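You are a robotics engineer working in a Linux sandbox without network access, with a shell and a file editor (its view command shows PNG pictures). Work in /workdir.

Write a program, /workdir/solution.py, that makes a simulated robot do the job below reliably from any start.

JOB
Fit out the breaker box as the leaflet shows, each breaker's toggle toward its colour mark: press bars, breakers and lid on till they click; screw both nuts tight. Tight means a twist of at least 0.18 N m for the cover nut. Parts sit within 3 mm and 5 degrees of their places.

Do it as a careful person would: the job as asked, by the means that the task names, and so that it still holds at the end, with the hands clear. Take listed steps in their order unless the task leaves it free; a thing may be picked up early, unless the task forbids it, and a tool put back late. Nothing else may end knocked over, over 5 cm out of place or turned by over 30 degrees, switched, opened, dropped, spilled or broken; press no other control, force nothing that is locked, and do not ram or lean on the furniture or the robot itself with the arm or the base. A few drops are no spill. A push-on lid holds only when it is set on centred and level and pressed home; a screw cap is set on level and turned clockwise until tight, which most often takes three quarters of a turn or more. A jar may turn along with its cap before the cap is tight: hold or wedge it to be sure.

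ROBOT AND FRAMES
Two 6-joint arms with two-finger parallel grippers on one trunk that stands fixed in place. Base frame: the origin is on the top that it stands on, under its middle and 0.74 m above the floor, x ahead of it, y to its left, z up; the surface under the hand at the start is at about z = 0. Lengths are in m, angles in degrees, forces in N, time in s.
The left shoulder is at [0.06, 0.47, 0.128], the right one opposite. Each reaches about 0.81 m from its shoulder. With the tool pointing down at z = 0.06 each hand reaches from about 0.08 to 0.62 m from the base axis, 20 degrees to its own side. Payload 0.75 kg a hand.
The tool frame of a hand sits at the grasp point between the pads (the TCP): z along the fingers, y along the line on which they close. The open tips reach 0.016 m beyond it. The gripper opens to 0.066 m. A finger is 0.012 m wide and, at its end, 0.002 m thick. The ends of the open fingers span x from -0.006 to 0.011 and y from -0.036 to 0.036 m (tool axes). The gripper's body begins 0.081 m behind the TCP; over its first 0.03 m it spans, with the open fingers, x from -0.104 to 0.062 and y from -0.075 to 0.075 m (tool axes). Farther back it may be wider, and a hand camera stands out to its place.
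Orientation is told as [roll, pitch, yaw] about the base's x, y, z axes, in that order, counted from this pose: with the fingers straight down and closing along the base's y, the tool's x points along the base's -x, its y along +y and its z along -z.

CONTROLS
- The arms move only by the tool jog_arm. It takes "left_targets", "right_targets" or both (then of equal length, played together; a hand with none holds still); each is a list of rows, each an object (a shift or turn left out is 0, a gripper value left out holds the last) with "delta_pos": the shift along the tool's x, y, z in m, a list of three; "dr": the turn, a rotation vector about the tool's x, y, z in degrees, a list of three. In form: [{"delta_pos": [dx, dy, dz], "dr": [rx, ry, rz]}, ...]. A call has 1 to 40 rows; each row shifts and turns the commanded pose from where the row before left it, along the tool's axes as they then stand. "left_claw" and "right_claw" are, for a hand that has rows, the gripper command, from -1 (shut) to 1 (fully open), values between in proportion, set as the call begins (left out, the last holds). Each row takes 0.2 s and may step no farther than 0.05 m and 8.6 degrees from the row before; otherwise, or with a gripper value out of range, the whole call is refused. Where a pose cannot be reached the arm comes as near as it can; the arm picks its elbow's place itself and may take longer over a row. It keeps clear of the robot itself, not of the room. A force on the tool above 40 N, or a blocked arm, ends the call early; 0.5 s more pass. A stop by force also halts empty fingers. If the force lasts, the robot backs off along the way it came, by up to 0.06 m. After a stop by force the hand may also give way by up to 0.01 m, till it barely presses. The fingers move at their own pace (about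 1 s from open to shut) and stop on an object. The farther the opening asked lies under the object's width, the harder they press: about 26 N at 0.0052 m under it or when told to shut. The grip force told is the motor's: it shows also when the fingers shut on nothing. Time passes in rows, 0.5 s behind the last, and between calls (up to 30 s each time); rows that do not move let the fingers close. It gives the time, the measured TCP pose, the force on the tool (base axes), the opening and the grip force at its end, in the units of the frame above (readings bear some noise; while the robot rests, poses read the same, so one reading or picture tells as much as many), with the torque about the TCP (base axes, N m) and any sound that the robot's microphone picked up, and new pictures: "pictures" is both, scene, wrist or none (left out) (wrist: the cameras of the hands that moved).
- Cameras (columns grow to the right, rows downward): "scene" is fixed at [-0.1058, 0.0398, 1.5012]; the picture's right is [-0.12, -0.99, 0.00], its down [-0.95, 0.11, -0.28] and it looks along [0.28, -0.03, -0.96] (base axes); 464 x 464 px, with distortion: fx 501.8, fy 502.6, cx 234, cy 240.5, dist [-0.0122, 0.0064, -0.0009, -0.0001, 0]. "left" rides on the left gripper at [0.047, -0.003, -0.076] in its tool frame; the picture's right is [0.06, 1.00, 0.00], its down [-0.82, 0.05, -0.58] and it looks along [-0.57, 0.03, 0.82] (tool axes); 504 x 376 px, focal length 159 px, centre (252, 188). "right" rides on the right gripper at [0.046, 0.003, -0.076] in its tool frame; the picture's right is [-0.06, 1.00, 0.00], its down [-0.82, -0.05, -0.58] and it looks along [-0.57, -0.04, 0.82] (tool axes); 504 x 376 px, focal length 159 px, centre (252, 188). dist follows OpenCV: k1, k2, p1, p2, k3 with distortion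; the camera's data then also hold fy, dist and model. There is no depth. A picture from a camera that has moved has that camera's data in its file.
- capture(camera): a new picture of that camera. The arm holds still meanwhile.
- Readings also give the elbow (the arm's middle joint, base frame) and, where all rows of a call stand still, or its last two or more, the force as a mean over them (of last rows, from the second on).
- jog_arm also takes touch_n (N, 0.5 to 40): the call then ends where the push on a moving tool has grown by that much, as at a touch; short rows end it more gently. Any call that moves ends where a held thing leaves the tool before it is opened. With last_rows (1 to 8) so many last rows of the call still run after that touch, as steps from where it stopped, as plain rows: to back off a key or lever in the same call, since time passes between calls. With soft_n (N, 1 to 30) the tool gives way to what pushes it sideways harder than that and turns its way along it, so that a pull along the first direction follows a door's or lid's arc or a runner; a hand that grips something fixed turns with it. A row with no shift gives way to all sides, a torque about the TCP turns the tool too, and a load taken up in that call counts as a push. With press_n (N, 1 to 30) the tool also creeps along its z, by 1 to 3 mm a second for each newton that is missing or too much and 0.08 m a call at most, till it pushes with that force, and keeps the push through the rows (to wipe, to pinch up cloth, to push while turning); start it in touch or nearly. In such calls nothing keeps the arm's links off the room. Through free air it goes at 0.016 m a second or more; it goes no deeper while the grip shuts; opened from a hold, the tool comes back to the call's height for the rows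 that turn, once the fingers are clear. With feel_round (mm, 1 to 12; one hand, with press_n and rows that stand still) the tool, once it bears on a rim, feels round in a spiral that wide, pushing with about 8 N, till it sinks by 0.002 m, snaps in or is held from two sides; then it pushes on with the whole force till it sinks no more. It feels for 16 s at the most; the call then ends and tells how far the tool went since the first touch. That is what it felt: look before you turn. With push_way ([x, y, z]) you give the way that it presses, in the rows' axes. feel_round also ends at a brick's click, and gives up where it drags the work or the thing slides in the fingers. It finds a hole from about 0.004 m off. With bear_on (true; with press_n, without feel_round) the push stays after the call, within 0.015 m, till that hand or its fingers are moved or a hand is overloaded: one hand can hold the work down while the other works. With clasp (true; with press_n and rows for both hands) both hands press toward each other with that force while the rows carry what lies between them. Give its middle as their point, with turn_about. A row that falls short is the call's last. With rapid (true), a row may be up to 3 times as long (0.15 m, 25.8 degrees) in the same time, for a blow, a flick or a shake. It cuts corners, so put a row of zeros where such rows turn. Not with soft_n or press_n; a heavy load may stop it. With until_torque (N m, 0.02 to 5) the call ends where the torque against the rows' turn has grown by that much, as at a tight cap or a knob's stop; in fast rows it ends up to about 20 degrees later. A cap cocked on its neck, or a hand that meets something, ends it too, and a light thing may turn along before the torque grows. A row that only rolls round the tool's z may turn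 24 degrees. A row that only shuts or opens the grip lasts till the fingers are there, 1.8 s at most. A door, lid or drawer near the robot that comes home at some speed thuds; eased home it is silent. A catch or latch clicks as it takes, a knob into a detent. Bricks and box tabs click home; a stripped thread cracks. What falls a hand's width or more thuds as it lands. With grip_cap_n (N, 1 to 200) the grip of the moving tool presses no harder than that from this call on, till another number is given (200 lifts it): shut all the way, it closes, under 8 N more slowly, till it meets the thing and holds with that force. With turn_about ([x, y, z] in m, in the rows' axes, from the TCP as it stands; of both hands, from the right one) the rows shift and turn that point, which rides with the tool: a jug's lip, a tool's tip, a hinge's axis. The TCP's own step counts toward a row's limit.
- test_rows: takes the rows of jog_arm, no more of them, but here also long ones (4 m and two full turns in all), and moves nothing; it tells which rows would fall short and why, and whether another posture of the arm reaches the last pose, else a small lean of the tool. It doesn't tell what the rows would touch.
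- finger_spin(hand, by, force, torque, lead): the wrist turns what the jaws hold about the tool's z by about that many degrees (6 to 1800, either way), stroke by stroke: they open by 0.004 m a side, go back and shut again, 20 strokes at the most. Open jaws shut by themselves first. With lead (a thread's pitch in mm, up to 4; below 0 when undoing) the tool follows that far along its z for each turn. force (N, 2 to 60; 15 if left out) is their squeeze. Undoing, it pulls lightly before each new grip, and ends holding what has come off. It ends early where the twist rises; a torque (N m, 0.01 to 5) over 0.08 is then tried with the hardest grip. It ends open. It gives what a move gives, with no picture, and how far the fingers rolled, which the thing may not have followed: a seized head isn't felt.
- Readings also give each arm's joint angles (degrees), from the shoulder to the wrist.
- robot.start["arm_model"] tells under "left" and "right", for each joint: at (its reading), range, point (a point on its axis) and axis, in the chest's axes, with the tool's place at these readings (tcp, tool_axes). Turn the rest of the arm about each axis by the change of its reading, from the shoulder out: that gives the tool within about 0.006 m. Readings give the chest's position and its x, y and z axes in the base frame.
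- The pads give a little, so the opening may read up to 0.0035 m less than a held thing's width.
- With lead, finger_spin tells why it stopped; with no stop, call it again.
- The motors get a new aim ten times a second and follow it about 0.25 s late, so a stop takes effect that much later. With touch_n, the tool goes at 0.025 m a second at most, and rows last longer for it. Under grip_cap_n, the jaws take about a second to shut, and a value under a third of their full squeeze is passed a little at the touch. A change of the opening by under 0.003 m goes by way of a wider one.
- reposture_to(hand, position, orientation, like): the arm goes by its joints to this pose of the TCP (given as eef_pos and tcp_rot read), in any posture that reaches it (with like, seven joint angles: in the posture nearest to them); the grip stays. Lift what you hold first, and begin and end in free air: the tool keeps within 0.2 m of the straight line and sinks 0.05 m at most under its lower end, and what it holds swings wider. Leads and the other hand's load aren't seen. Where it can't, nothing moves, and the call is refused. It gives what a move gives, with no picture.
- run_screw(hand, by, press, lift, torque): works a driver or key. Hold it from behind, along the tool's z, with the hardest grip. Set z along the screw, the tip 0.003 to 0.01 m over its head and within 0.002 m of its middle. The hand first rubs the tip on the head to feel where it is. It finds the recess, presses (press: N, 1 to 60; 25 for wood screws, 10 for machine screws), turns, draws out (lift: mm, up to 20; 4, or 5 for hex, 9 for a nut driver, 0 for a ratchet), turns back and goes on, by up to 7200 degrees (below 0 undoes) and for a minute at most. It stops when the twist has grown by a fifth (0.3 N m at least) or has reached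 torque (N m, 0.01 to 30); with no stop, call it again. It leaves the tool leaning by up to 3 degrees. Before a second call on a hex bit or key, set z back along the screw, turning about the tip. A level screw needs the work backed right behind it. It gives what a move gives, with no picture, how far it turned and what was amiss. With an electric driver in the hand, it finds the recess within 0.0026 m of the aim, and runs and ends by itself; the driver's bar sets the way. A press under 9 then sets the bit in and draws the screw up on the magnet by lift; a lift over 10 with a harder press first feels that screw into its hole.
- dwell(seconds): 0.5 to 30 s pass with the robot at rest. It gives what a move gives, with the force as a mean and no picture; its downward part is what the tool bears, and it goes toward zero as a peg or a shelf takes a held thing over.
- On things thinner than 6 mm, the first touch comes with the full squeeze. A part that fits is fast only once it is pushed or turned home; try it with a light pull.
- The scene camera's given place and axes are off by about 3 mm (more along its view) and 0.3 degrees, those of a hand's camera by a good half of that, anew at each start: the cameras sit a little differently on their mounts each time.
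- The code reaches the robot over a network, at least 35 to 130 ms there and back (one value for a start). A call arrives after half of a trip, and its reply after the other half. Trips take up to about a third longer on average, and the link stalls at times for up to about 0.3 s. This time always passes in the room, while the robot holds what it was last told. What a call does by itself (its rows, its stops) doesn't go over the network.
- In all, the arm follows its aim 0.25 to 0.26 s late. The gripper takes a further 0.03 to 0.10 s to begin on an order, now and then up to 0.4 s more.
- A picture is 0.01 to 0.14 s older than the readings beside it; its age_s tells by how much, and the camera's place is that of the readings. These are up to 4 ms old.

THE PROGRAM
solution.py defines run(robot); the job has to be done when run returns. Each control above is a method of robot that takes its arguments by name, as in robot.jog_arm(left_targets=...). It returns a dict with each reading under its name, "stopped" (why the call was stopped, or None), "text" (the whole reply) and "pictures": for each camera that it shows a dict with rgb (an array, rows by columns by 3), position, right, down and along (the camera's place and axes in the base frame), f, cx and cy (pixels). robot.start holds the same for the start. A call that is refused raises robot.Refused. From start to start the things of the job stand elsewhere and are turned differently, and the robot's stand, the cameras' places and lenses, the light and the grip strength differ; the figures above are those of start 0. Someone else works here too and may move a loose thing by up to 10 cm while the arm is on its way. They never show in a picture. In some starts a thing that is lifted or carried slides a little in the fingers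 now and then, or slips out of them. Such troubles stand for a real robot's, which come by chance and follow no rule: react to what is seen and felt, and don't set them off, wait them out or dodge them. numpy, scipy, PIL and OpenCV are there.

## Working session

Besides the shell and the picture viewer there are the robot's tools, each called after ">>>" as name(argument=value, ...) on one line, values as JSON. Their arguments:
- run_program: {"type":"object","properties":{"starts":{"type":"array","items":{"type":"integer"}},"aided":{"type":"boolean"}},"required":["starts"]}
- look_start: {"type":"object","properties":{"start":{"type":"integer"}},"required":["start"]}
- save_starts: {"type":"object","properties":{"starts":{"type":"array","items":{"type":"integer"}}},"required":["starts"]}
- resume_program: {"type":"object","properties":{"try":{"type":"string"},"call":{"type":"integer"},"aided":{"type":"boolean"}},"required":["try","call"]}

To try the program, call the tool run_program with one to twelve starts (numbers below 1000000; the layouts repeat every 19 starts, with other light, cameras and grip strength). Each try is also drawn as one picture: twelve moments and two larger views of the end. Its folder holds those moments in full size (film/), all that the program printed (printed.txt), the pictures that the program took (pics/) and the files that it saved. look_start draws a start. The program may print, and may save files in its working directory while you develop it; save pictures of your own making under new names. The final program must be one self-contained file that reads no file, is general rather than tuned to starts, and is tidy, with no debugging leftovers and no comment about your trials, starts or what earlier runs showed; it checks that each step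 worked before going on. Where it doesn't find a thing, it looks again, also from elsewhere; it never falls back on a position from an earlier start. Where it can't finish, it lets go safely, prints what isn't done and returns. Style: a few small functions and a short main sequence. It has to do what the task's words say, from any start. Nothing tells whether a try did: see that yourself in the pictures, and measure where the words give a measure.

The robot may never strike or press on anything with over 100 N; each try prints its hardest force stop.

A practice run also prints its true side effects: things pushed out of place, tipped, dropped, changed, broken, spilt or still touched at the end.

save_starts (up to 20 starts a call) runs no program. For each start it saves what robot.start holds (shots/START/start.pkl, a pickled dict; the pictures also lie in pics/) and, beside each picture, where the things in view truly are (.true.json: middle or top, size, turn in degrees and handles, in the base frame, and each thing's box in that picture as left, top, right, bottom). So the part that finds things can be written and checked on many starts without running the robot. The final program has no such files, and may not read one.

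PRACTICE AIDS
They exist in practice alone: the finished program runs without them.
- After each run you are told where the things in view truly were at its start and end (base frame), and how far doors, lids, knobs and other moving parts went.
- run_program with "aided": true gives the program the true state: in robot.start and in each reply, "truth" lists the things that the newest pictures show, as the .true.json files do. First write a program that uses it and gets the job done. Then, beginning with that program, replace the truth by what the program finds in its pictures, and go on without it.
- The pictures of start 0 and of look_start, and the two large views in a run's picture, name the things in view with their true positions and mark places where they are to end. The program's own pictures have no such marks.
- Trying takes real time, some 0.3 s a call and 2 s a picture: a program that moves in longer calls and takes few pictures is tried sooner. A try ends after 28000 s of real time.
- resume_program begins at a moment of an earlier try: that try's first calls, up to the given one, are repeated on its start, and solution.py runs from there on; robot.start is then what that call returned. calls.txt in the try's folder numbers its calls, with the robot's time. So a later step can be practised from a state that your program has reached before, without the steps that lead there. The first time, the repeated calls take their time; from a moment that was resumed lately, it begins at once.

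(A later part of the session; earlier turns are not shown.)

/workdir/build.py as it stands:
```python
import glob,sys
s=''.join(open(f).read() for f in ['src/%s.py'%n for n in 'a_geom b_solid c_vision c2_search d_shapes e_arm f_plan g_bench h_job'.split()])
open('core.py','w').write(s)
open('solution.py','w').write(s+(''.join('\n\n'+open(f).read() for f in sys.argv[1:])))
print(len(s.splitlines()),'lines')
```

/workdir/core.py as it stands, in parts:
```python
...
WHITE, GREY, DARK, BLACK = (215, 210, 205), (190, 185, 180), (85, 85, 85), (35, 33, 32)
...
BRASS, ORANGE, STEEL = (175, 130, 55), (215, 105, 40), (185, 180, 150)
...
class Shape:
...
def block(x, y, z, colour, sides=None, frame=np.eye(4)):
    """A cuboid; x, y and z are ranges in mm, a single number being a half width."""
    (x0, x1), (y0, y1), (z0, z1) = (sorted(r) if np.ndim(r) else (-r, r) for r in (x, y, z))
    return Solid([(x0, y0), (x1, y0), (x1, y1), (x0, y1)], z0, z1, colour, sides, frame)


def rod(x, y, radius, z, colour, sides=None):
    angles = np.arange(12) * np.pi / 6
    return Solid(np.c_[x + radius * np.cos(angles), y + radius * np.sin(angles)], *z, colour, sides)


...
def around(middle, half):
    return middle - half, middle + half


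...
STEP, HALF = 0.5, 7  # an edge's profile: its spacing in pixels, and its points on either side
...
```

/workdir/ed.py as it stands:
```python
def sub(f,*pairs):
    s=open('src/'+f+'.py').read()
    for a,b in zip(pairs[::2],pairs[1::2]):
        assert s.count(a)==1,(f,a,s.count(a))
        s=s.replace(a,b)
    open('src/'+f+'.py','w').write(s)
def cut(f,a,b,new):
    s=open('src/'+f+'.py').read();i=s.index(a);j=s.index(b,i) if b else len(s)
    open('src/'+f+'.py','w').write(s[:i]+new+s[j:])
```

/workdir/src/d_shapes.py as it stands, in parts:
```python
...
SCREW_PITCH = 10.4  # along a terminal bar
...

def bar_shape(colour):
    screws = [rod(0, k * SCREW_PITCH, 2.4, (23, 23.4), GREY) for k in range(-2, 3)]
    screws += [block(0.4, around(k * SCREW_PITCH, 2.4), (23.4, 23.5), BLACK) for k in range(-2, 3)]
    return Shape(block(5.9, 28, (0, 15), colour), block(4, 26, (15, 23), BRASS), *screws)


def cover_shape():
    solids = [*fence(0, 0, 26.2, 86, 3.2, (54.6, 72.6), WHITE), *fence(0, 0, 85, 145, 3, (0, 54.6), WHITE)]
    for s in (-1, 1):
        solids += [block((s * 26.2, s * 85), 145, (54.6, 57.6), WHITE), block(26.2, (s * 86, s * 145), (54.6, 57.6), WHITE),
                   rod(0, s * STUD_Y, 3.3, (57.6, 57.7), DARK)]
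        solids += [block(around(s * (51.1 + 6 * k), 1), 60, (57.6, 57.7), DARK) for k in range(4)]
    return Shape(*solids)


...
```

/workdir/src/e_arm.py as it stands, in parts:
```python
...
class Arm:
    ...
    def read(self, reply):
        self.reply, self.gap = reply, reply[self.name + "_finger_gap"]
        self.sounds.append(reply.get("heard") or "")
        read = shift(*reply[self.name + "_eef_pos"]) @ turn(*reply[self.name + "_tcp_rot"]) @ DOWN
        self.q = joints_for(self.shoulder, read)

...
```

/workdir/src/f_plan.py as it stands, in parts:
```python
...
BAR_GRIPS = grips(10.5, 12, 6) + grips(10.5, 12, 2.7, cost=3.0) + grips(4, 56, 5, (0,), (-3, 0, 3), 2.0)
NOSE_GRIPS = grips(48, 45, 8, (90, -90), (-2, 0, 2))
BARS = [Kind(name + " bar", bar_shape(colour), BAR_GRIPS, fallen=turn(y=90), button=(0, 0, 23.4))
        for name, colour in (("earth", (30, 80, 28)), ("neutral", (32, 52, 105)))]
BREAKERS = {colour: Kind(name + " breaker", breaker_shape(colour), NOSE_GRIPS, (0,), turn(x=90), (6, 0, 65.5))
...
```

```bash
cd /workdir; cat hooks.py; cat t50.py; cat r36.sh; cat lg.py
```

```text
# ---- dev hooks
import pickle,time,traceback,os,sys
np.set_printoptions(suppress=True,linewidth=250,precision=2)
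_L=open('log.txt','a',buffering=1);_S=dict(n=0,clock=0.,depth=0,truth=[],looks=[],bench=None,pic=0,t0=time.process_time())
def log(*a):
    _L.write('[%d %.0f] '%(_S['n'],_S['clock'])+' '*_S['depth']+' '.join(map(str,a))+'\n')
_print=print
def print(*a): log('PRINT',*a);_print('[%d]'%_S['n'],*a)
_NAMES={'earth terminal bar':BARS[0],'neutral terminal bar':BARS[1],'main breaker block':MAIN,'twenty amp breaker':BREAKERS[BLUE],'ten amp breaker':BREAKERS[RED],'sixteen amp breaker':BREAKERS[YELLOW],'busbar comb':COMB,'breaker box cover':COVER,'cover nut':NUT,'window lid':LID}
def _f(s): return '%s %s'%((s[:3]*1e3).round(1),np.degrees(s[3:]).round(1))
def _p(T): return '%s yaw %.1f tilt %.1f'%((T[:3,3]*1e3).round(1),heading(T),np.degrees(np.arccos(np.clip(abs(T[2,2]),0,1))))
def _tr(th):
    c=place(th.pose,[0,0,th.kind.shape.high[2]/2]);L=[t for t in _S['truth'] if _NAMES.get(t['name']) is th.kind]
    if not L: return ''
    t=min(L,key=lambda t:np.linalg.norm(c-t['centre']));return '| true-est %s yaw %.0f tilt %.0f'%(((t['centre']-c)*1e3).round(1),(t['yaw']+90+180)%360-180,t['tilt'])
def _snap(b):
    sh={id(v):k for k,v in globals().items() if isinstance(v,Shape)}
    return dict(sounds=list(b.sounds),miscount=b.miscount,box=b.box,surveys=b.surveys,busy=b.busy and b.busy.name,fixed=[(sh[id(s)],T) for s,T in b.fixed],
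      things=[{**t.__dict__,'kind':KINDS.index(t.kind),'step':t.step and STEPS.index(t.step)} for t in b.things],
      arms=[{**{k:v for k,v in a.__dict__.items() if k not in('robot','sounds','reply')},'load':a.load and b.things.index(a.load)} for a in b.arms],n=_S['n'],clock=_S['clock'])
def _restore(b,d):
    b.sounds[:]=d.get('sounds',['snap']*sum(t['step'] is not None and KINDS[t['kind']].button is not None for t in d['things']));b.miscount=d.get('miscount',0);b.box,b.surveys=d['box'],d['surveys'];b.fixed=[(globals()[k],T) for k,T in d['fixed']];b.things=[]
    for t in d['things']:
        th=Thing(KINDS[t['kind']],t['pose']);th.__dict__.update({**t,'kind':th.kind,'step':None if t['step'] is None else STEPS[t['step']]});b.things.append(th)
    for a,s in zip(b.arms,d['arms']): a.__dict__.update({**s,'load':None if s['load'] is None else b.things[s['load']]})
    b.busy=next((a for a in b.arms if a.name==d['busy']),None)
class _Proxy:
    def __init__(s,r): s.r=r;s.start=r.start;s.Refused=r.Refused
    def __getattr__(s,name):
        def call(**k):
            if _S['clock']>_S.get('cap',1500) or _S['clock']-_S.get('tstep',0)>420: raise RuntimeError('dev cap')
            _S['n']+=1;r=getattr(s.r,name)(**k);_S['clock']=r.get('clock',_S['clock'])
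            if r.get('truth'): _S['truth']=r['truth']
            if name=='capture': _S['pic']+=1
            else:
                h='left' if 'left_targets' in k or k.get('hand')=='left' else 'right'
                log('.',name[:3],h[0],len(k.get(h+'_targets',[])),{a:b for a,b in k.items() if 'targets' not in a} or '',(np.array(r[h+'_eef_pos'])*1e3).round(1),'F',np.array(r[h+'_ft_force']).round(0),'Tz',r[h+'_torque'][2],'gap %.1f'%(r[h+'_finger_gap']*1e3),*(['HEARD',r['heard']] if r.get('heard') else []),*(['STOPPED',r['stopped']] if r.get('stopped') else []))
            return r
        return call
def _wrap(owner,name,pre=None,post=None):
    f=owner[name] if isinstance(owner,dict) else getattr(owner,name)
    def g(*a,**k):
        if pre is not False: log('>',name,pre(*a,**k) if pre else '')
        _S['depth']+=1;t=time.process_time()
        try: r=f(*a,**k)
        except Mishap as e: log('!!',name,e);raise
        finally: _S['depth']-=1
        if post: log('<',name,post(r,*a,**k),'cpu %.1f'%(time.process_time()-t))
        return r
    if isinstance(owner,dict): owner[name]=g
    else: setattr(owner,name,g)
_fi=Fit.__init__
def _fit(s,*a,**k): _fi(s,*a,**k);_S['fit']=s
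Fit.__init__=_fit
_bi=Bench.__init__
def _binit(s,*a): _bi(s,*a);_S['bench']=s
Bench.__init__=_binit
_look=Arm.look
def _lk(s):
    v=_look(s);_S['looks'].append(dict(_snap(_S['bench']),pic=_S['pic'],arm=s.name,pose=v.pose,truth=_S['truth']));log('look pic',_S['pic'],s.name,_p(s.tool()));return v
Arm.look=_lk
_G=globals();_M=[]
_jog=Arm.jog
def _jg(s,commands,touching=False,**k):
    m=dict(n=_S['n']+1,arm=s.name,q0=s.q,play0=s.play,strain0=s.strain,cmd=np.array([joints_for(s.shoulder,c) for c in commands[-3:]]),rows=len(commands),touch=touching,load=s.load and s.load.kind.name,goal=_S.pop('goal',None),by=sys._getframe(2).f_code.co_name)
    try: return _jog(s,commands,touching,**k)
    finally: m['q1']=s.q;m['stop']=s.reply['stopped'];_M.append(m)
Arm.jog=_jg
_ca=Arm.commands_along
def _cal(s,poses,pushes): _S['goal']=s.joints(poses[-1]);return _ca(s,poses,pushes)
Arm.commands_along=_cal
def _stock(r,b,*a): return 'missing %s\n'%[k.name for k in KINDS if b.missing(k)]+'\n'.join('      STOCK %s %s %s'%(t.kind.name,_p(t.pose),_tr(t)) for t in b.things if not t.step)
_idf=identify
def identify(v,m,kind,g,o):
    r=_idf(v,m,kind,g,o)
    if r[0]>.1: log('ident',kind.name,'%.2f'%r[0],_p(r[1]))
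    return r
_wrap(Bench,'find_box',None,lambda r,b:_p(b.box))
_wrap(Bench,'calibrate',None,lambda r,b,a:'')
_sb=Bench.sight_box
def _sight(b,arm,view):
    T=arm.tool();r=_sb(b,arm,view);log('sight',r,'%.2f n%d'%(_S['fit'].score,_S['fit'].count),_f(step_between(T,arm.tool())));return r
Bench.sight_box=_sight
_wrap(Bench,'take_stock',lambda b,near=None:near,_stock)
_wrap(Bench,'search',False,lambda r,b,v:[k.name for k in KINDS if b.missing(k)])
_wrap(Arm,'settle',False,lambda r,a,T,*x,**k:'%s %s'%(r,_f(step_between(T,a.tool()))))
_wrap(_G,'plan',False,lambda m,*a:'%s %s cost %.1f lean %.0f w %.0f final %s from %s to %s'%(m.thing.kind.name,m.arm.name,m.cost,np.degrees(np.arccos(-m.grip.tool[2,2])),m.grip.width*1e3,m.final,_p(m.start),_p(m.end)))
_rf=refit
def refit(b,v,th,prior):
    T=th.pose;r=_rf(b,v,th,prior);log('refit',th.kind.name,'%.2f (%.2f)'%(r,_S['fit'].score),_f(step_between(T,th.pose)),_tr(th));return r
_wrap(_G,'check_hold',False,lambda f,b,a,v,d:'d%.1f %.2f n%d %s %s'%(d,f.score,f.count,_f(step_between(inv(a.tool())@a.load.pose,inv(a.tool())@f.pose)),_tr(a.load)))
_wrap(_G,'pick_up',None,lambda r,*a:r)
_wrap(_G,'sink',False,lambda r,b,a,aim,*x:'h %.1f off %s'%(r*1e3,_f(step_between(aim,a.tool()@a.hold))))
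_wrap(_G,'insert',None,lambda r,*a:r)
_wrap(_G,'look_at_seat',None,lambda T,b,a,th,*x:'%.2f %s %s'%(_S['fit'].score,_f(step_between(th.pose,T)),_tr(th)))
_wrap(_G,'twist',False,lambda r,*a:r)
for _k in('set_down','let_go','take_aim','get_clear','screw_down'): _wrap(_G,_k)
_wrap(_G,'press',lambda b,t,p:'%s y%.0f push %d'%(t.kind.name,t.step.seat[1,3]*1e3,p))
_ds=do_step
def do_step(b,step):
    k=STEPS.index(step);_S['tstep']=_S['clock'];log('==== STEP',k,step.kind.name,'open',b.open_latches(),'cpu %.0f'%(time.process_time()-_S['t0']));pickle.dump(_snap(b),open('ck%d.pkl'%k,'wb'));_ds(b,step)
_run=run
def run(robot):
    try:
        if os.path.exists('/workdir/resume.txt'):
            f,*rest=open('/workdir/resume.txt').read().split();d=pickle.load(open(f,'rb'));k=int(f.split('ck')[-1][:-4]);_S['n']=d['n']
            Bench.find_box=lambda b:_restore(b,d);Bench.calibrate=lambda b,a:None;ts=Bench.take_stock
            def once(b,*a): Bench.take_stock=ts
            Bench.take_stock=once;ds=_G['do_step'];last=int(rest[0]) if rest else 99
            _G['do_step']=lambda b,s:ds(b,s) if k<=STEPS.index(s)<=last else None
        _run(_Proxy(robot));log('==== END cpu %.0f'%(time.process_time()-_S['t0']))
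    except Exception:
        log('CRASH',traceback.format_exc());_print(traceback.format_exc()[-600:])
    finally: pickle.dump(_S['looks'],open('looks.pkl','wb'));pickle.dump(_M,open('moves.pkl','wb'))
# bars: rank of the true place among the guesses, merit, best false merit - for model variants
exec(open('t34.py').read().split("if __name__")[0])
def variant(v):
    for kind,top,side in zip(BARS,((30,80,28),(32,52,105)),((80,135,70),(65,100,165))):
        screws=[rod(0,k*SCREW_PITCH,2.5,(22.5,23.4),GREY) for k in range(-2,3)]+[block(.35,around(k*SCREW_PITCH,2.5),(23.4,23.5),BLACK) for k in range(-2,3)]
        mid=tuple((np.add(top,side))/2)
        kind.shape=[bar_shape(top),Shape(block(5.8,27.8,(0,15.5),top,side),block(4.1,26,(15.5,22.5),BRASS,(140,100,35)),*screws),Shape(block(5.8,27.8,(0,15.5),top,mid),block(4.1,26,(15.5,22.5),BRASS,(155,112,42)),*screws)][v]
for tag in sys.argv[1:]:
    b,views,tr=load(tag);views=views[:24];o=[]
    b.things=[Thing(NAMES[x['name']],tpose(x)) for x in tr if NAMES[x['name']] not in BARS];masks=b.masks(views);others=b.bodies()
    for v in range(3):
      variant(v);o.append('||')
      for kind in BARS:
        t=[t for t in tr if NAMES[t['name']] is kind][0];rest=HERE if t['tilt']<60 else kind.fallen
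        P=likely_poses(views,masks,kind.shape,raised(resting(kind.shape,rest),.7*BOARD_TOP),period(kind,rest),8)
        R=[identify(views,masks,kind,T,others) for T in P];d=[nearest(tr,kind,T) for m,T in R]
        k=next((k for k in range(len(P)) if d[k]<.005),None)
        o.append('%s/%.2f'%('NONE   ' if k is None else '#%d %.2f'%(k,max(m for (m,T),x in zip(R,d) if x<.005)),max([m for (m,T),x in zip(R,d) if x>=.005]+[0])))
    print(tag.ljust(12),' '.join(o),flush=True)
export OMP_NUM_THREADS=1 OPENBLAS_NUM_THREADS=1; (python3 $1 017_start0 015_start2 015_start3 015_start4 015_start5 015_start7 019_start24 019_start36 018_start19 > o1.txt 2>&1 & python3 $1 017_start1 015_start9 015_start12 015_start13 015_start17 015_start18 019_start28 019_start31 018_start21 > o2.txt 2>&1; wait); cat o1.txt o2.txt
import sys,re
run,a,b=sys.argv[1],int(sys.argv[2]),int(sys.argv[3]);keep=sys.argv[4] if len(sys.argv)>4 else '';drop=sys.argv[5] if len(sys.argv)>5 else '$^'
n=0
for l in open(f'runs/{run}/log.txt'):
    m=re.match(r'\[(\d+) ',l)
    if m: n=int(m.group(1))
    if a<=n<=b and re.search(keep,l) and not re.search(drop,l):
        l=re.sub(r' cpu 0\.\d','',l.rstrip());l=re.sub(r"'grip_cap_n'",'cap',l);l=re.sub(r"'(left|right)_claw': (-?\d\.\d\d?)\d*",r'claw \2',l);l=re.sub(r' +',' ',l).replace('[ ','[').replace(' ]',']').replace('. jog ','').replace('. ',' ').replace('.]',']')
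        print(l[:200])
```

```bash
cd /workdir; cat > /tmp/e.py <<'EOF'
exec(open('ed.py').read())
cut('d_shapes','def bar_shape(colour):','def cover_shape():','''def bar_shape(colour, sides):
    screws = [rod(0, k * SCREW_PITCH, 2.5, (22.5, 23.4), GREY) for k in range(-2, 3)]
    screws += [block(0.35, around(k * SCREW_PITCH, 2.5), (23.4, 23.5), BLACK) for k in range(-2, 3)]
    return Shape(block(5.8, 27.8, (0, 15.5), colour, sides), block(4.1, 26, (15.5, 22.5), BRASS, (140, 100, 35)), *screws)


''')
sub('f_plan','''bar_shape(colour), BAR_GRIPS''','''bar_shape(*colours), BAR_GRIPS''',
'''for name, colour in (("earth", (30, 80, 28)), ("neutral", (32, 52, 105)))]''','''for name, *colours in (("earth", (30, 80, 28), (80, 135, 70)), ("neutral", (32, 52, 105), (65, 100, 165)))]''')
EOF
python3 /tmp/e.py; cat ed.py; grep -n -A8 "def bar_shape" src/d_shapes.py; python3 build.py hooks.py; python3 -c "import solution"; rm -f log.txt; nproc; ls runs
```

```text
def sub(f,*pairs):
    s=open('src/'+f+'.py').read()
    for a,b in zip(pairs[::2],pairs[1::2]):
        assert s.count(a)==1,(f,a,s.count(a))
        s=s.replace(a,b)
    open('src/'+f+'.py','w').write(s)
def cut(f,a,b,new):
    s=open('src/'+f+'.py').read();i=s.index(a);j=s.index(b,i) if b else len(s)
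    open('src/'+f+'.py','w').write(s[:i]+new+s[j:])
38:def bar_shape(colour, sides):
39-    screws = [rod(0, k * SCREW_PITCH, 2.5, (22.5, 23.4), GREY) for k in range(-2, 3)]
40-    screws += [block(0.35, around(k * SCREW_PITCH, 2.5), (23.4, 23.5), BLACK) for k in range(-2, 3)]
41-    return Shape(block(5.8, 27.8, (0, 15.5), colour, sides), block(4.1, 26, (15.5, 22.5), BRASS, (140, 100, 35)), *screws)
42-
43-
44-def cover_shape():
45-    solids = [*fence(0, 0, 26.2, 86, 3.2, (54.6, 72.6), WHITE), *fence(0, 0, 85, 145, 3, (0, 54.6), WHITE)]
46-    for s in (-1, 1):
1539 lines
2
002_start17
003_start11
004_start0
005_start0
006_start0
007_start0
008_start2
009_start2
010_start0
011_start0
011_start1
011_start2
011_start3
012_start0
012_start1
012_start2
012_start3
012_start4
012_start5
013_start0
013_start1
013_start2
013_start3
013_start4
013_start5
014_start0
014_start1
014_start2
014_start3
014_start4
014_start5
015_start0
015_start1
015_start12
015_start13
015_start17
015_start18
015_start2
015_start3
015_start4
015_start5
015_start7
015_start9
016_start0
016_start1
017_start0
017_start1
018_start19
018_start21
019_start24
019_start28
019_start31
019_start36
```

>>> run_program(starts=[36,28,20,25], aided=true)

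```text
start 36: the program ran to its end; ended at 1171 s after 707 calls; force stops 0; side effects: none; picture: runs/020_start36/film.png
truly, at the start (base frame, m): busbar comb middle [0.51, 0.075, 0.024], turned -90.0 degrees; breaker box cover middle [0.424, 0.504, 0.045], turned 94.0 degrees; earth terminal bar middle [0.589, -0.194, 0.006], turned -124.0 degrees; neutral terminal bar middle [0.516, 0.243, 0.021], turned 30.0 degrees; main breaker block middle [0.283, -0.428, 0.018], turned -79.0 degrees; twenty amp breaker middle [0.445, -0.14, 0.046], turned -90.0 degrees; ten amp breaker middle [0.3, -0.26, 0.046], turned -90.0 degrees; sixteen amp breaker middle [0.3, -0.14, 0.046], turned -90.0 degrees; sixteen amp breaker middle [0.445, -0.26, 0.046], turned -90.0 degrees; twenty amp breaker middle [0.3, -0.32, 0.046], turned -90.0 degrees; ten amp breaker middle [0.445, -0.2, 0.046], turned -90.0 degrees; sixteen amp breaker middle [0.3, -0.2, 0.046], turned -90.0 degrees; cover nut middle [0.246, 0.273, 0.019], turned -24.0 degrees; cover nut middle [0.217, -0.235, 0.019], turned 124.0 degrees; window lid middle [0.375, 0.287, 0.021], turned 0.0 degrees; breaker box back middle [0.315, 0.075, 0.052], turned -90.0 degrees
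truly, at the end (base frame, m): breaker box cover middle [0.314, 0.075, 0.059], turned -90.0 degrees; main breaker block middle [0.315, 0.139, 0.054], turned -90.0 degrees; twenty amp breaker middle [0.315, 0.039, 0.054], turned -90.0 degrees; ten amp breaker middle [0.315, 0.093, 0.054], turned -90.0 degrees; sixteen amp breaker middle [0.315, 0.002, 0.054], turned -90.0 degrees; sixteen amp breaker middle [0.315, 0.075, 0.054], turned -90.0 degrees; twenty amp breaker middle [0.315, 0.112, 0.054], turned -90.0 degrees; ten amp breaker middle [0.315, 0.021, 0.054], turned -90.0 degrees; sixteen amp breaker middle [0.315, 0.057, 0.054], turned -90.0 degrees; cover nut middle [0.315, 0.2, 0.09], turned 13.0 degrees; cover nut middle [0.315, -0.05, 0.09], turned -51.0 degrees; window lid middle [0.314, 0.075, 0.099], turned -90.0 degrees; breaker box back middle [0.315, 0.075, 0.052], turned -90.0 degrees; breaker box work board middle [0.375, 0.075, 0.01], turned -90.0 degrees
[91] Mishap: the earth bar is not where it was.
[179] Mishap: the main block is no longer held as it was.
[405] Mishap: the yellow breaker is no longer held as it was.

start 28: the program ran to its end; ended at 1032 s after 678 calls; force stops 0; side effects: none; picture: runs/020_start28/film.png
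truly, at the start (base frame, m): busbar comb middle [0.46, -0.025, 0.024], turned -90.0 degrees; breaker box cover middle [0.341, 0.365, 0.045], turned -15.0 degrees; earth terminal bar middle [0.417, -0.001, 0.021], turned -151.0 degrees; neutral terminal bar middle [0.349, -0.21, 0.021], turned -178.0 degrees; main breaker block middle [0.155, -0.322, 0.046], turned 27.0 degrees; twenty amp breaker middle [0.395, -0.24, 0.046], turned -90.0 degrees; ten amp breaker middle [0.25, -0.36, 0.046], turned -90.0 degrees; sixteen amp breaker middle [0.25, -0.24, 0.046], turned -90.0 degrees; sixteen amp breaker middle [0.395, -0.36, 0.046], turned -90.0 degrees; twenty amp breaker middle [0.25, -0.42, 0.046], turned -90.0 degrees; ten amp breaker middle [0.395, -0.3, 0.046], turned -90.0 degrees; sixteen amp breaker middle [0.25, -0.3, 0.046], turned -90.0 degrees; cover nut middle [0.207, 0.148, 0.019], turned -11.0 degrees; cover nut middle [0.388, -0.086, 0.019], turned -164.0 degrees; window lid middle [0.325, 0.187, 0.021], turned 0.0 degrees
truly, at the end (base frame, m): breaker box cover middle [0.264, -0.026, 0.059], turned -90.0 degrees; main breaker block middle [0.264, 0.038, 0.054], turned -90.0 degrees; twenty amp breaker middle [0.264, -0.062, 0.054], turned -90.0 degrees; ten amp breaker middle [0.264, -0.08, 0.054], turned -90.0 degrees; sixteen amp breaker middle [0.264, -0.044, 0.054], turned -90.0 degrees; sixteen amp breaker middle [0.264, -0.026, 0.054], turned -90.0 degrees; twenty amp breaker middle [0.264, 0.011, 0.054], turned -90.0 degrees; ten amp breaker middle [0.264, -0.007, 0.054], turned -90.0 degrees; sixteen amp breaker middle [0.264, -0.098, 0.054], turned -90.0 degrees; cover nut middle [0.265, 0.099, 0.09], turned 0.0 degrees; cover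 nut middle [0.264, -0.151, 0.09], turned 116.0 degrees; window lid middle [0.264, -0.026, 0.099], turned -90.0 degrees; breaker box back middle [0.264, -0.026, 0.052], turned -90.0 degrees; breaker box work board middle [0.324, -0.025, 0.01], turned -90.0 degrees
[630] Mishap: the lid is no longer held as it was.

start 20: the program ran to its end; ended at 795 s after 408 calls; force stops 0; side effects: none; picture: runs/020_start20/film.png
truly, at the start (base frame, m): busbar comb middle [0.51, -0.075, 0.024], turned -90.0 degrees; breaker box cover middle [0.302, 0.326, 0.045], turned 27.0 degrees; earth terminal bar middle [0.453, -0.103, 0.021], turned -134.0 degrees; neutral terminal bar middle [0.482, -0.029, 0.021], turned -78.0 degrees; main breaker block middle [0.335, -0.622, 0.037], turned 48.0 degrees; twenty amp breaker middle [0.445, -0.29, 0.046], turned -90.0 degrees; ten amp breaker middle [0.3, -0.41, 0.046], turned -90.0 degrees; sixteen amp breaker middle [0.3, -0.29, 0.046], turned -90.0 degrees; sixteen amp breaker middle [0.445, -0.41, 0.046], turned -90.0 degrees; twenty amp breaker middle [0.3, -0.47, 0.046], turned -90.0 degrees; ten amp breaker middle [0.445, -0.35, 0.046], turned -90.0 degrees; sixteen amp breaker middle [0.3, -0.35, 0.046], turned -90.0 degrees; cover nut middle [0.494, 0.131, 0.019], turned 61.0 degrees; cover nut middle [0.47, -0.25, 0.019], turned 132.0 degrees; window lid middle [0.375, 0.137, 0.021], turned 0.0 degrees; breaker box back middle [0.315, -0.075, 0.052], turned -90.0 degrees
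truly, at the end (base frame, m): busbar comb middle [0.51, -0.075, 0.024], turned -90.0 degrees; breaker box cover middle [0.302, 0.326, 0.045], turned 27.0 degrees; earth terminal bar middle [0.246, -0.025, 0.025], turned -90.0 degrees; neutral terminal bar middle [0.246, -0.125, 0.025], turned -90.0 degrees; main breaker block middle [0.314, -0.011, 0.054], turned -90.0 degrees; twenty amp breaker middle [0.445, -0.29, 0.046], turned -90.0 degrees; ten amp breaker middle [0.3, -0.41, 0.046], turned -90.0 degrees; sixteen amp breaker middle [0.339, -0.124, 0.029], turned 0.0 degrees; sixteen amp breaker middle [0.445, -0.41, 0.046], turned -90.0 degrees; twenty amp breaker middle [0.314, -0.039, 0.054], turned -90.0 degrees; ten amp breaker middle [0.314, -0.057, 0.054], turned -90.0 degrees; sixteen amp breaker middle [0.314, -0.075, 0.054], turned -90.0 degrees; cover nut middle [0.494, 0.131, 0.019], turned 61.0 degrees; cover nut middle [0.47, -0.25, 0.019], turned 132.0 degrees; window lid middle [0.375, 0.137, 0.021], turned 0.0 degrees; breaker box back middle [0.314, -0.075, 0.052], turned -90.0 degrees
[222] Mishap: the yellow breaker is no longer held as it was.
[250] Mishap: the yellow breaker is not where it was.
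og(commands, **options)
           ~~~~~~~~^^^^^^^^^^^^^^^^^^^^^
  File "solution.py", line 1607, in _jg
    try: return _jog(s,commands,touching,**k)
                ~~~~^^^^^^^^^^^^^^^^^^^^^^^^^
  File "solution.py", line 659, in jog
    self.read(self.robot.jog_arm(**options))
              ~~~~~~~~~~~~~~~~~~^^^^^^^^^^^
  File "solution.py", line 1572, in call
    if _S['clock']>_S.get('cap',1500) or _S['clock']-_S.get('tstep',0)>420: raise RuntimeError('dev cap')
                                                                            ^^^^^^^^^^^^^^^^^^^^^^^^^^^^^
RuntimeError: dev cap

start 25: the program ran to its end; ended at 516 s after 362 calls; force stops 0; side effects: none; picture: runs/020_start25/film.png
truly, at the start (base frame, m): busbar comb middle [0.46, 0.075, 0.024], turned -90.0 degrees; breaker box cover middle [0.349, 0.523, 0.045], turned 73.0 degrees; earth terminal bar middle [0.396, 0.016, 0.021], turned -70.0 degrees; neutral terminal bar middle [0.457, 0.255, 0.021], turned 152.0 degrees; main breaker block middle [0.217, -0.459, 0.037], turned 51.0 degrees; twenty amp breaker middle [0.395, -0.14, 0.046], turned -90.0 degrees; ten amp breaker middle [0.25, -0.26, 0.046], turned -90.0 degrees; sixteen amp breaker middle [0.25, -0.14, 0.046], turned -90.0 degrees; sixteen amp breaker middle [0.395, -0.26, 0.046], turned -90.0 degrees; twenty amp breaker middle [0.25, -0.32, 0.046], turned -90.0 degrees; ten amp breaker middle [0.395, -0.2, 0.046], turned -90.0 degrees; sixteen amp breaker middle [0.25, -0.2, 0.046], turned -90.0 degrees; cover nut middle [0.396, 0.213, 0.019], turned 110.0 degrees; cover nut middle [0.481, -0.225, 0.019], turned 54.0 degrees; window lid middle [0.325, 0.287, 0.021], turned 0.0 degrees; breaker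 box back middle [0.265, 0.075, 0.052], turned -90.0 degrees
truly, at the end (base frame, m): busbar comb middle [0.46, 0.075, 0.024], turned -90.0 degrees; breaker box cover middle [0.349, 0.523, 0.045], turned 73.0 degrees; earth terminal bar middle [0.198, 0.125, 0.025], turned -90.0 degrees; neutral terminal bar middle [0.198, 0.025, 0.025], turned 90.0 degrees; main breaker block middle [0.266, 0.139, 0.054], turned -90.0 degrees; twenty amp breaker middle [0.395, -0.14, 0.046], turned -90.0 degrees; ten amp breaker middle [0.25, -0.26, 0.046], turned -90.0 degrees; sixteen amp breaker middle [0.25, -0.14, 0.046], turned -90.0 degrees; sixteen amp breaker middle [0.266, 0.057, 0.054], turned -90.0 degrees; twenty amp breaker middle [0.266, 0.111, 0.054], turned -90.0 degrees; ten amp breaker middle [0.266, 0.093, 0.054], turned -90.0 degrees; sixteen amp breaker middle [0.266, 0.075, 0.054], turned -90.0 degrees; cover nut middle [0.396, 0.213, 0.019], turned 110.0 degrees; cover nut middle [0.481, -0.225, 0.019], turned 54.0 degrees; window lid middle [0.325, 0.287, 0.021], turned 0.0 degrees; breaker box back middle [0.266, 0.075, 0.052], turned -90.0 degrees
                      ~~~^^^^^^^^
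  File "solution.py", line 1518, in do_step
    return fit_part(bench, step)
  File "solution.py", line 1495, in fit_part
    make_fast(bench, thing)
    ~~~~~~~~~^^^^^^^^^^^^^^
  File "solution.py", line 1437, in make_fast
    look_at_seat(bench, bench.busy, thing, within=1.4 * MM)
    ~~~~~~~~~~~~^^^^^^^^^^^^^^^^^^^^^^^^^^^^^^^^^^^^^^^^^^^
  File "solution.py", line 1589, in g
    if post: log('<',name,post(r,*a,**k),'cpu %.1f'%(time.process_time()-t))
                          ~~~~^^^^^^^^^^
TypeError: <lambda>() got an unexpected keyword argument 'within'
```

```bash
cd /workdir; sed -i "s/_wrap(_G,'look_at_seat',None,lambda T,b,a,th,\*x:/_wrap(_G,'look_at_seat',None,lambda T,b,a,th,*x,**k:/" hooks.py
cat > ov.sh <<'EOF'
python3 lg.py $1 ${2:-0} ${3:-9999} 'STEP|PRINT|HEARD|> press|plan|END' | sed -e 's/ F \[.*HEARD/ /' -e 's/ from .*//' -e 's/==== //' -e 's/\] \(l\|r\) [0-9]* .*\]  /] /' | cut -c1-75 | paste -sd'|' | sed 's/|\(\[[0-9 ]*\] STEP\)/\n\1/g'
EOF
for s in 20 25; do echo == $s; sh ov.sh 020_start$s; done
```

```text
== 20
[69 123] STEP 0 earth bar open 0 cpu 62|[69 123] < plan earth bar right cost 1.9 lean 0 w 12 final True|[91 183] snap
[93 187] STEP 1 neutral bar open 0 cpu 64|[93 187] < plan neutral bar right cost 5.0 lean 25 w 12 final True|[114 213] snap
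[116 217] STEP 2 main block open 0 cpu 66|[116 217] < plan main block right cost 0.2 lean 5 w 45 final True|[140 257] snap
[142 261] STEP 3 blue breaker open 0 cpu 68|[142 261] < plan blue breaker right cost 1.3 lean 10 w 45 final True|[160 291] snap
[162 294] STEP 4 red breaker open 0 cpu 70|[162 294] < plan red breaker right cost 1.2 lean 10 w 45 final True|[183 322] snap
[185 326] STEP 5 yellow breaker open 0 cpu 73|[185 326] < plan yellow breaker right cost 1.2 lean 10 w 45 final True|[208 356] snap
[210 359] STEP 6 yellow breaker open 0 cpu 76|[210 359] < plan yellow breaker right cost 1.1 lean 10 w 45 final True|[222 376] PRINT Mishap: the yellow breaker is no longer held as it was.|[247 419] < plan yellow breaker right cost 1.1 lean 10 w 45 final True|[250 428] PRINT Mishap: the yellow breaker is not where it was.|[407 774] < plan yellow breaker right cost 1.1 lean 10 w 45 final True| _run(_Proxy(robot));log('END cpu %.0f'%(time.process_time()-_S['t0']))| k=STEPS.index(step);_S['tstep']=_S['clock'];log('STEP',k,step.kind.name,'o
== 25
[69 117] STEP 0 earth bar open 0 cpu 61|[69 117] < plan earth bar left cost 2.1 lean 10 w 12 final True|[88 174] snap
[90 177] STEP 1 neutral bar open 0 cpu 63|[90 177] < plan neutral bar left cost 1.9 lean 0 w 12 final True|[113 205] snap
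[115 208] STEP 2 main block open 0 cpu 65|[115 208] < plan main block right cost 2.6 lean 30 w 45 final True|[139 243] snap
[141 247] STEP 3 blue breaker open 0 cpu 66|[141 247] < plan blue breaker right cost 2.4 lean 25 w 45 final True|[167 283] snap|[169 286] pop|[169 286] > press blue breaker y36 push 0|[176 293] snap
[176 293] STEP 4 red breaker open 0 cpu 69|[176 293] < plan red breaker right cost 2.0 lean 20 w 45 final True|[197 322] snap
[199 326] STEP 5 yellow breaker open 0 cpu 71|[199 326] < plan yellow breaker right cost 1.7 lean 20 w 45 final True|[223 356] snap
[225 359] STEP 6 yellow breaker open 0 cpu 74|[225 359] < plan yellow breaker right cost 1.5 lean 15 w 45 final True|[244 385] pop, pop|[250 392] snap|[252 395] > press yellow breaker y0 push 0|[260 403] snap|[261 404] > press red breaker y18 push 0|[266 409] snap|[268 411] pop|[268 411] > press red breaker y18 push 0|[275 419] > press blue breaker y36 push 0|[281 425] pop|[282 426] snap|[283 428] > press main block y64 push 0|[292 436] > press yellow breaker y-18 push 0|[300 445] pop|[300 445] > press yellow breaker y-18 push 0|[306 451] snap|[307 452] > press yellow breaker y0 push 10|[311 457] pop|[312 458] snap|[314 461] > press red breaker y18 push 10|[321 468] snap, pop|[323 470] > press red breaker y18 push 10|[330 477] pop|[331 478] pop, snap|[333 481] > press blue breaker y36 push 10|[338 486] snap|[340 489] > press main block y64 push 10|[350 500] > press yellow breaker y-18 push 10| _run(_Proxy(robot));log('END cpu %.0f'%(time.process_time()-_S['t0']))| k=STEPS.index(step);_S['tstep']=_S['clock'];log('STEP',k,step.kind.name,'o
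```

View /workdir/runs/020_start20/film.png

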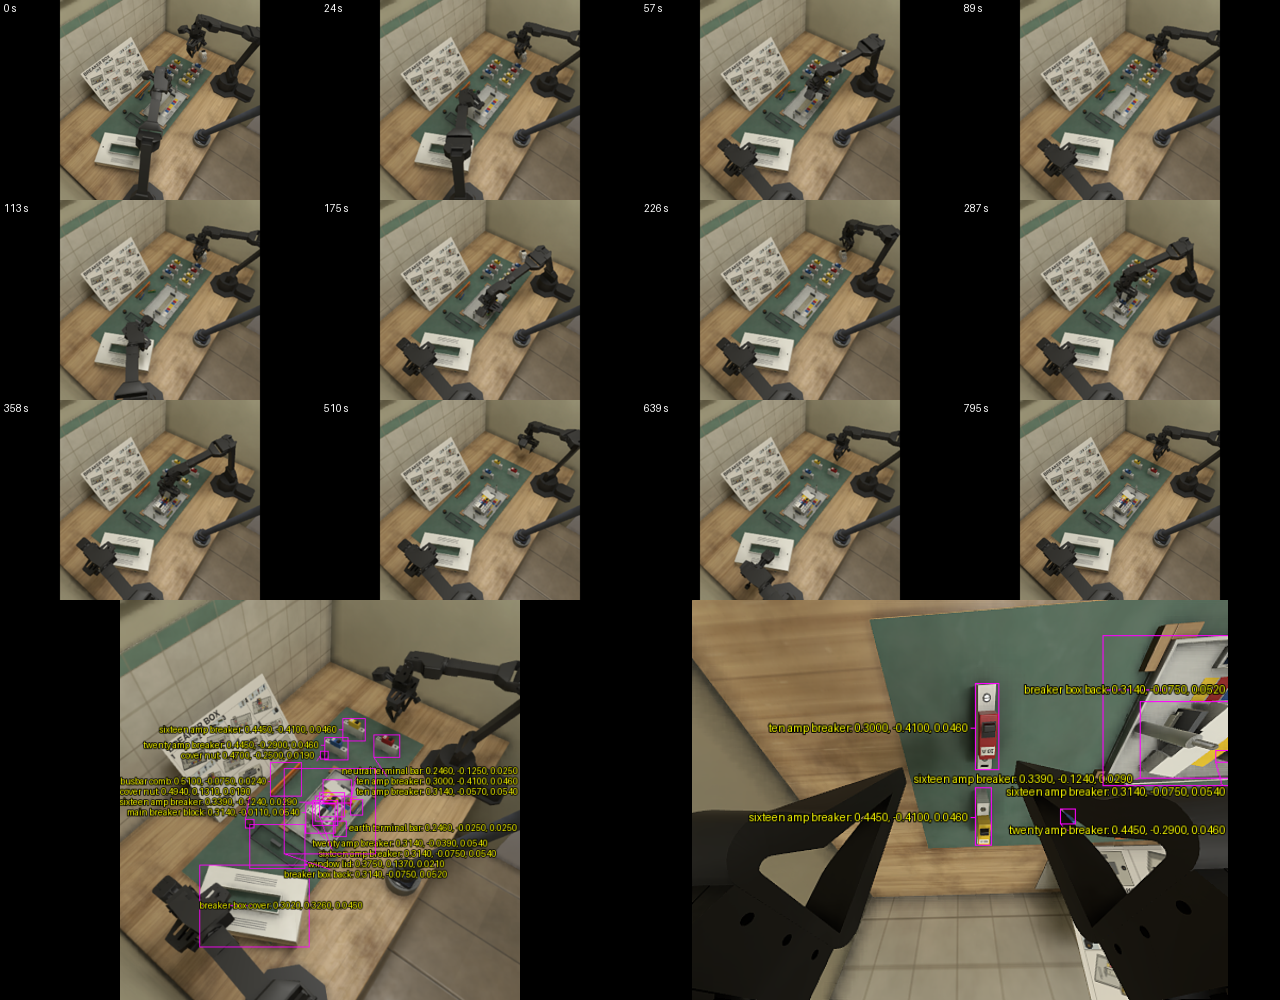

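```bash
cd /workdir; echo 20; python3 lg.py 020_start20 210 252 '' 'ident|STOCK|look pic|^\[[0-9 ]*\] r [0-9]+ \{.right_claw.: 1' | cut -c1-260 | head -70; grep -n "^222\|^ *222" runs/020_start20/calls.txt | cut -c1-600
```

```text
20
[210 359] r 5 [311.7 -77.1 121.7] F [-0 -0 -5] Tz -0.02 gap 50.1
[210 359] < insert None cpu 1.1
[210 359] ==== STEP 6 yellow breaker open 0 cpu 76
[210 359] < plan yellow breaker right cost 1.1 lean 10 w 45 final True from [293.9 -291.5 7.2] yaw -0.2 tilt 0.2 to [311 -93.3 16.4] yaw -0.2 tilt 0.0
[210 359] > pick_up
[211 363] r 11 {claw 0.84} [296.7 -293.7 123.5] F [4 3 2] Tz 0.03 gap 61.3
[212 363] refit yellow breaker 0.66 (0.66) [0.7 0.3 0.9] [0.1 -0 0] | true-est [5.4 1.1 1.3] yaw 0 tilt 0
[213 364] r 1 [298.6 -294.6 123.2] F [-2 -1 -2] Tz 0.02 gap 61.3
[214 365] r 3 [298.9 -295 101] F [0 1 4] Tz 0.04 gap 61.3
[215 366] r 1 [299.4 -295.2 99.7] F [-1 0 4] Tz 0.01 gap 61.3
[215 366] < settle True [-0.5 -0.7 1.8] [0.3 -0.2 0.1]
[216 366] refit yellow breaker 0.63 (0.63) [0.1 0.2 -0.3] [0 -0 0] | true-est [5.3 0.9 1.6] yaw 0 tilt 0
[217 368] r 5 [299.8 -294.4 78.4] F [2 -1 4] Tz 0.02 gap 61.3
[218 369] r 2 [299.4 -294.4 73.9] F [0 1 4] Tz 0.06 gap 61.3
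[219 371] r 3 {claw -1.0} [299.3 -294.5 73.6] F [-2 -1 6] Tz -0.02 gap 44.2
[220 373] r 8 [298.6 -295.7 120] F [1 0 -6] Tz 0.01 gap 44.0
[221 373] < check_hold d1.5 0.26 n286 [0.3 0.4 0.1] [0.2 -1 0.2] | true-est [4.7 -0.7 -14.5] yaw 0 tilt 0
[221 373] < pick_up True
[221 373] > insert
[222 376] r 12 [317.4 -135.5 180.4] F [5 7 2] Tz 0.04 gap 0.0 STOPPED stopped in row 12 (right hand): the held thing left the tool; the commanded pose is now the measured one
[222 376] !! insert the yellow breaker is no longer held as it was
[222 376] PRINT Mishap: the yellow breaker is no longer held as it was.
[222 376] > get_clear
[223 378] r 3 {claw -0.81} [317.1 -136.4 180.5] F [6 7 2] Tz -0.02 gap 5.9
[224 380] r 6 [313.4 -141.4 248] F [0 0 -4] Tz 0.0 gap 5.9
[224 380] > take_stock [0.32 -0.14 0.18]
[225 387] r 29 {claw 1.0} [280.5 -28.8 170.8] F [-3 -5 -1] Tz -0.04 gap 66.1
[227 389] r 9 {claw 1.0} [450.5 -27.9 159.7] F [-10 -12 -5] Tz -0.04 gap 66.1
[229 392] r 7 {claw 1.0} [452.6 -139.6 156.5] F [7 7 1] Tz 0.04 gap 66.1
[231 394] r 9 {claw 1.0} [282 -138.7 153] F [6 8 1] Tz 0.01 gap 66.1
[233 396] r 7 {claw 1.0} [281.7 -248.7 150.1] F [3 4 2] Tz 0.01 gap 66.1
[235 399] r 9 {claw 1.0} [451 -251.5 151.1] F [-7 -3 -2] Tz 0.02 gap 66.1
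[237 402] r 10 {claw 1.0} [286 -359.7 150.5] F [7 4 1] Tz -0.02 gap 66.1
[239 406] r 16 [294.7 -437.6 172.2] F [2 1 -3] Tz 0.01 gap 66.1
[240 411] l 24 {claw 1.0} [285.4 -113.7 144.7] F [-6 16 -4] Tz -0.02 gap 66.1
[242 414] l 9 {claw 1.0} [452.9 -118.6 146.9] F [-7 11 -1] Tz 0.01 gap 66.1
[244 416] l 7 {claw 1.0} [454.9 -6.4 146.3] F [0 -1 -3] Tz 0.02 gap 66.1
[246 419] l 9 {claw 1.0} [283.4 -4.4 152.1] F [2 -4 -1] Tz -0.05 gap 66.1
[247 419] < search []
[247 419] < search []
[247 419] < take_stock missing []
[247 419] < plan yellow breaker right cost 1.1 lean 10 w 45 final True from [293.1 -292.2 53.8] yaw -0.2 tilt 1.7 to [311 -93.3 16.4] yaw -0.2 tilt 0.0
[247 419] > pick_up
[248 424] l 20 [291.3 441.8 167.7] F [6 -2 1] Tz -0.07 gap 66.1
[249 428] r 16 {claw 0.84} [299.7 -294.6 176.9] F [-5 -3 -1] Tz 0.06 gap 61.0
[250 428] refit yellow breaker 0.00 (0.00) [0 0 0] [0 0 0] | true-est [45.2 167.3 -61.5] yaw 90 tilt 92
[250 428] !! pick_up the yellow breaker is not where it was
[250 428] PRINT Mishap: the yellow breaker is not where it was.
[250 428] > get_clear
[251 429] r 3 {claw 1.0} [300.2 -294 177.1] F [-3 -2 -0] Tz 0.04 gap 66.1
[252 431] r 6 [300.8 -294.1 235.5] F [2 -1 -4] Tz -0.03 gap 66.1
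[252 431] > take_stock [0.3 -0.3 0.17]
222:222 376.2 s jog_arm
```

```bash
cd /workdir; for s in 36 28; do echo == $s; sh ov.sh 020_start$s | cut -c1-900; done; grep -h "STOPPED" runs/020_start*/log.txt | cut -c1-330
```

```text
== 36
[69 117] STEP 0 earth bar open 0 cpu 73|[69 117] < plan earth bar right cost 29.9 lean 105 w 56 final False|[89 178] < plan earth bar right cost 41.5 lean 105 w 56 final False|[91 194] PRINT Mishap: the earth bar is not where it was.|[105 215] < plan earth bar left cost 15.5 lean 35 w 56 final False|[124 258] < plan earth bar left cost 2.0 lean 0 w 12 final True|[143 291] snap
[145 295] STEP 1 neutral bar open 0 cpu 105|[145 295] < plan neutral bar left cost 2.1 lean 0 w 12 final True|[166 321] snap
[168 324] STEP 2 main block open 0 cpu 107|[168 324] < plan main block right cost 8.6 lean 75 w 45 final False|[179 348] PRINT Mishap: the main block is no longer held as it was.|[191 363] < plan main block right cost 8.6 lean 75 w 45 final False|[209 393] < plan main block left cost 6.4 lean 40 w 45 final False|[227 434] < plan main block left cost 0.1 lean 0 w 45 final True|[245 462] snap
[247 465] STEP 3 blue breaker open 0 cpu 128|[247 465] < plan blue breaker right cost 3.1 lean 30 w 45 final True|[272 500] snap
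[274 504] STEP 4 red breaker open 0 cpu 130|[274 504] < plan red breaker right cost 2.7 lean 25 w 45 final True|[293 531] snap
[295 535] STEP 5 yellow breaker open 0 cpu 132|[295 535] < plan yellow breaker right cost 2.3 lean 25 w 45 final True|[316 565] pop|[318 567] snap|[320 571] > press red breaker y18 push 0|[327 579] snap
[329 581] STEP 6 yellow breaker open 0 cpu 134|[329 581] < plan yellow breaker right cost 1.9 lean 20 w 45 final True|[349 606] snap
[351 610] STEP 7 blue breaker open 0 cpu 136|[351 610] < plan blue breaker right cost 1.7 lean 20 w 45 final True|[371 635] snap
[373 638] STEP 8 red breaker open 0 cpu 138|[373 638] < plan red breaker right cost 1.5 lean 15 w 45 final True|[392 661] snap
[394 665] STEP 9 yellow breaker open 0 cpu 139|[394 665] < plan yellow breaker right cost 1.4 lean 10 w 45 final True|[405 682] PRINT Mishap: the yellow breaker is no longer held as it was.|[421 708] < plan yellow breaker right cost 1.4 lean 10 w 45 final True|[438 738] pop, pop|[443 745] snap|[445 749] > press red breaker y-55 push 0|[451 755] snap|[453 757] > press blue breaker y-36 push 0|[459 764] snap
[461 766] STEP 10 comb open 0 cpu 149|[461 766] < plan comb left cost 25.5 lean 15 w 6 final True
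[493 808] STEP 11 cover open 0 cpu 153|[493 808] < plan cover left cost 1.1 lean 0 w 52 final True
[528 861] STEP 12 nut open 0 cpu 157|[528 861] < plan nut left cost 0.9 lean 5 w 25 final True
[596 983] STEP 13 nut open 0 cpu 160|[596 983] < plan nut right cost 1.2 lean 0 w 25 final True
[671 1118] STEP 14 lid open 0 cpu 163|[671 1118] < plan lid left cost 0.3 lean 0 w 12 final True|[704 1163] snap|[707 1171] END cpu 166
== 28
[69 119] STEP 0 earth bar open 0 cpu 63|[69 119] < plan earth bar right cost 2.3 lean 15 w 12 final True|[151 244] snap
[153 248] STEP 1 neutral bar open 0 cpu 66|[153 248] < plan neutral bar right cost 6.6 lean 35 w 12 final True|[173 276] snap
[175 280] STEP 2 main block open 0 cpu 68|[175 280] < plan main block right cost 1.0 lean 10 w 45 final True|[200 312] snap
[202 315] STEP 3 blue breaker open 0 cpu 70|[202 315] < plan blue breaker right cost 1.4 lean 15 w 45 final True|[204 319] < plan blue breaker right cost 1.4 lean 15 w 45 final True|[224 350] snap
[226 354] STEP 4 red breaker open 0 cpu 73|[226 354] < plan red breaker right cost 1.4 lean 15 w 45 final True|[245 381] snap
[247 385] STEP 5 yellow breaker open 0 cpu 75|[247 385] < plan yellow breaker right cost 1.4 lean 15 w 45 final True|[271 417] snap|[272 419] pop|[273 420] > press yellow breaker y0 push 0|[279 427] snap
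[281 430] STEP 6 yellow breaker open 0 cpu 78|[281 430] < plan yellow breaker right cost 1.4 lean 10 w 45 final True|[304 462] snap
[306 465] STEP 7 blue breaker open 0 cpu 80|[306 465] < plan blue breaker right cost 1.4 lean 10 w 45 final True|[326 491] snap
[328 494] STEP 8 red breaker open 0 cpu 82|[328 494] < plan red breaker right cost 1.3 lean 10 w 45 final True|[348 521] snap
[350 524] STEP 9 yellow breaker open 0 cpu 84|[350 524] < plan yellow breaker right cost 1.2 lean 10 w 45 final True|[374 554] snap
[376 558] STEP 10 comb open 0 cpu 86|[376 558] < plan comb right cost 3.8 lean 15 w 6 final True|[398 581] pop|[406 592] > press yellow breaker y0 push 0|[413 601] > press yellow breaker y-18 push 0|[422 610] > press red breaker y18 push 0|[429 618] > press blue breaker y-36 push 0|[434 624] snap
[436 626] STEP 11 cover open 0 cpu 90|[436 626] < plan cover left cost 1.4 lean 10 w 52 final True
[467 675] STEP 12 nut open 0 cpu 94|[467 675] < plan nut left cost 1.3 lean 10 w 25 final True
[540 800] STEP 13 nut open 0 cpu 97|[540 800] < plan nut right cost 1.2 lean 5 w 25 final True
[620 943] STEP 14 lid open 0 cpu 100|[620 943] < plan lid left cost 0.5 lean 10 w 12 final True|[630 964] PRINT Mishap: the lid is no longer held as it was.|[648 988] < plan lid left cost 0.5 lean 10 w 12 final True|[675 1024] snap|[678 1032] END cpu 104
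[222 376]  . jog r 12  [ 317.4 -135.5  180.4] F [5. 7. 2.] Tz 0.04 gap 0.0 STOPPED stopped in row 12 (right hand): the held thing left the tool; the commanded pose is now the measured one
[529 786]   . jog l 14 {'until_torque': 0.15} [264.  102.3 103.2] F [-1.  1. -0.] Tz -0.34 gap 23.1 STOPPED stopped in row 14 (left hand): the torque grew by the amount asked; the commanded pose is now the measured one
[535 795]   . jog l 16 {'until_torque': 0.27} [265.1 105.4 101.9] F [-2.  3.  0.] Tz -0.23 gap 24.8 STOPPED stopped in row 3 (left hand): the torque grew by the amount asked; the commanded pose is now the measured one
[607 925]   . jog r 14 {'until_torque': 0.15} [ 263.8 -151.5  100.4] F [ 0. -0. -0.] Tz -0.31 gap 23.2 STOPPED stopped in row 14 (right hand): the torque grew by the amount asked; the commanded pose is now the measured one
[615 938]   . jog r 16 {'until_torque': 0.27} [ 260.  -151.9  103.5] F [0. 0. 2.] Tz -0.29 gap 23.2 STOPPED stopped in row 10 (right hand): the torque grew by the amount asked; the commanded pose is now the measured one
[179 348]  . jog r 8  [ 277.1 -444.8   74.9] F [-0.  1. -1.] Tz -0.02 gap 0.0 STOPPED stopped in row 8 (right hand): the held thing left the tool; the commanded pose is now the measured one
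[405 682]  . jog r 10  [ 297.9 -142.6  136.8] F [2. 0. 4.] Tz -0.03 gap 0.0 STOPPED stopped in row 3 (right hand): the held thing left the tool; the commanded pose is now the measured one
[586 967]   . jog l 14 {'until_torque': 0.15} [311.5 198.3 104.2] F [ 1. -2.  1.] Tz -0.36 gap 23.1 STOPPED stopped in row 14 (left hand): the torque grew by the amount asked; the commanded pose is now the measured one
[591 977]   . jog l 16 {'until_torque': 0.27} [312.2 203.2 102.4] F [0. 0. 0.] Tz -0.25 gap 23.1 STOPPED stopped in row 10 (left hand): the torque grew by the amount asked; the commanded pose is now the measured one
[661 1106]   . jog r 14 {'until_torque': 0.15} [309.4 -45.  104.4] F [-1. -1.  0.] Tz -0.41 gap 23.1 STOPPED stopped in row 3 (right hand): the torque grew by the amount asked; the commanded pose is now the measured one
[666 1113]   . jog r 16 {'until_torque': 0.27} [304.5 -45.  103. ] F [2. 4. 3.] Tz -0.28 gap 23.1 STOPPED stopped in row 7 (right hand): the torque grew by the amount asked; the commanded pose is now the measured one
```

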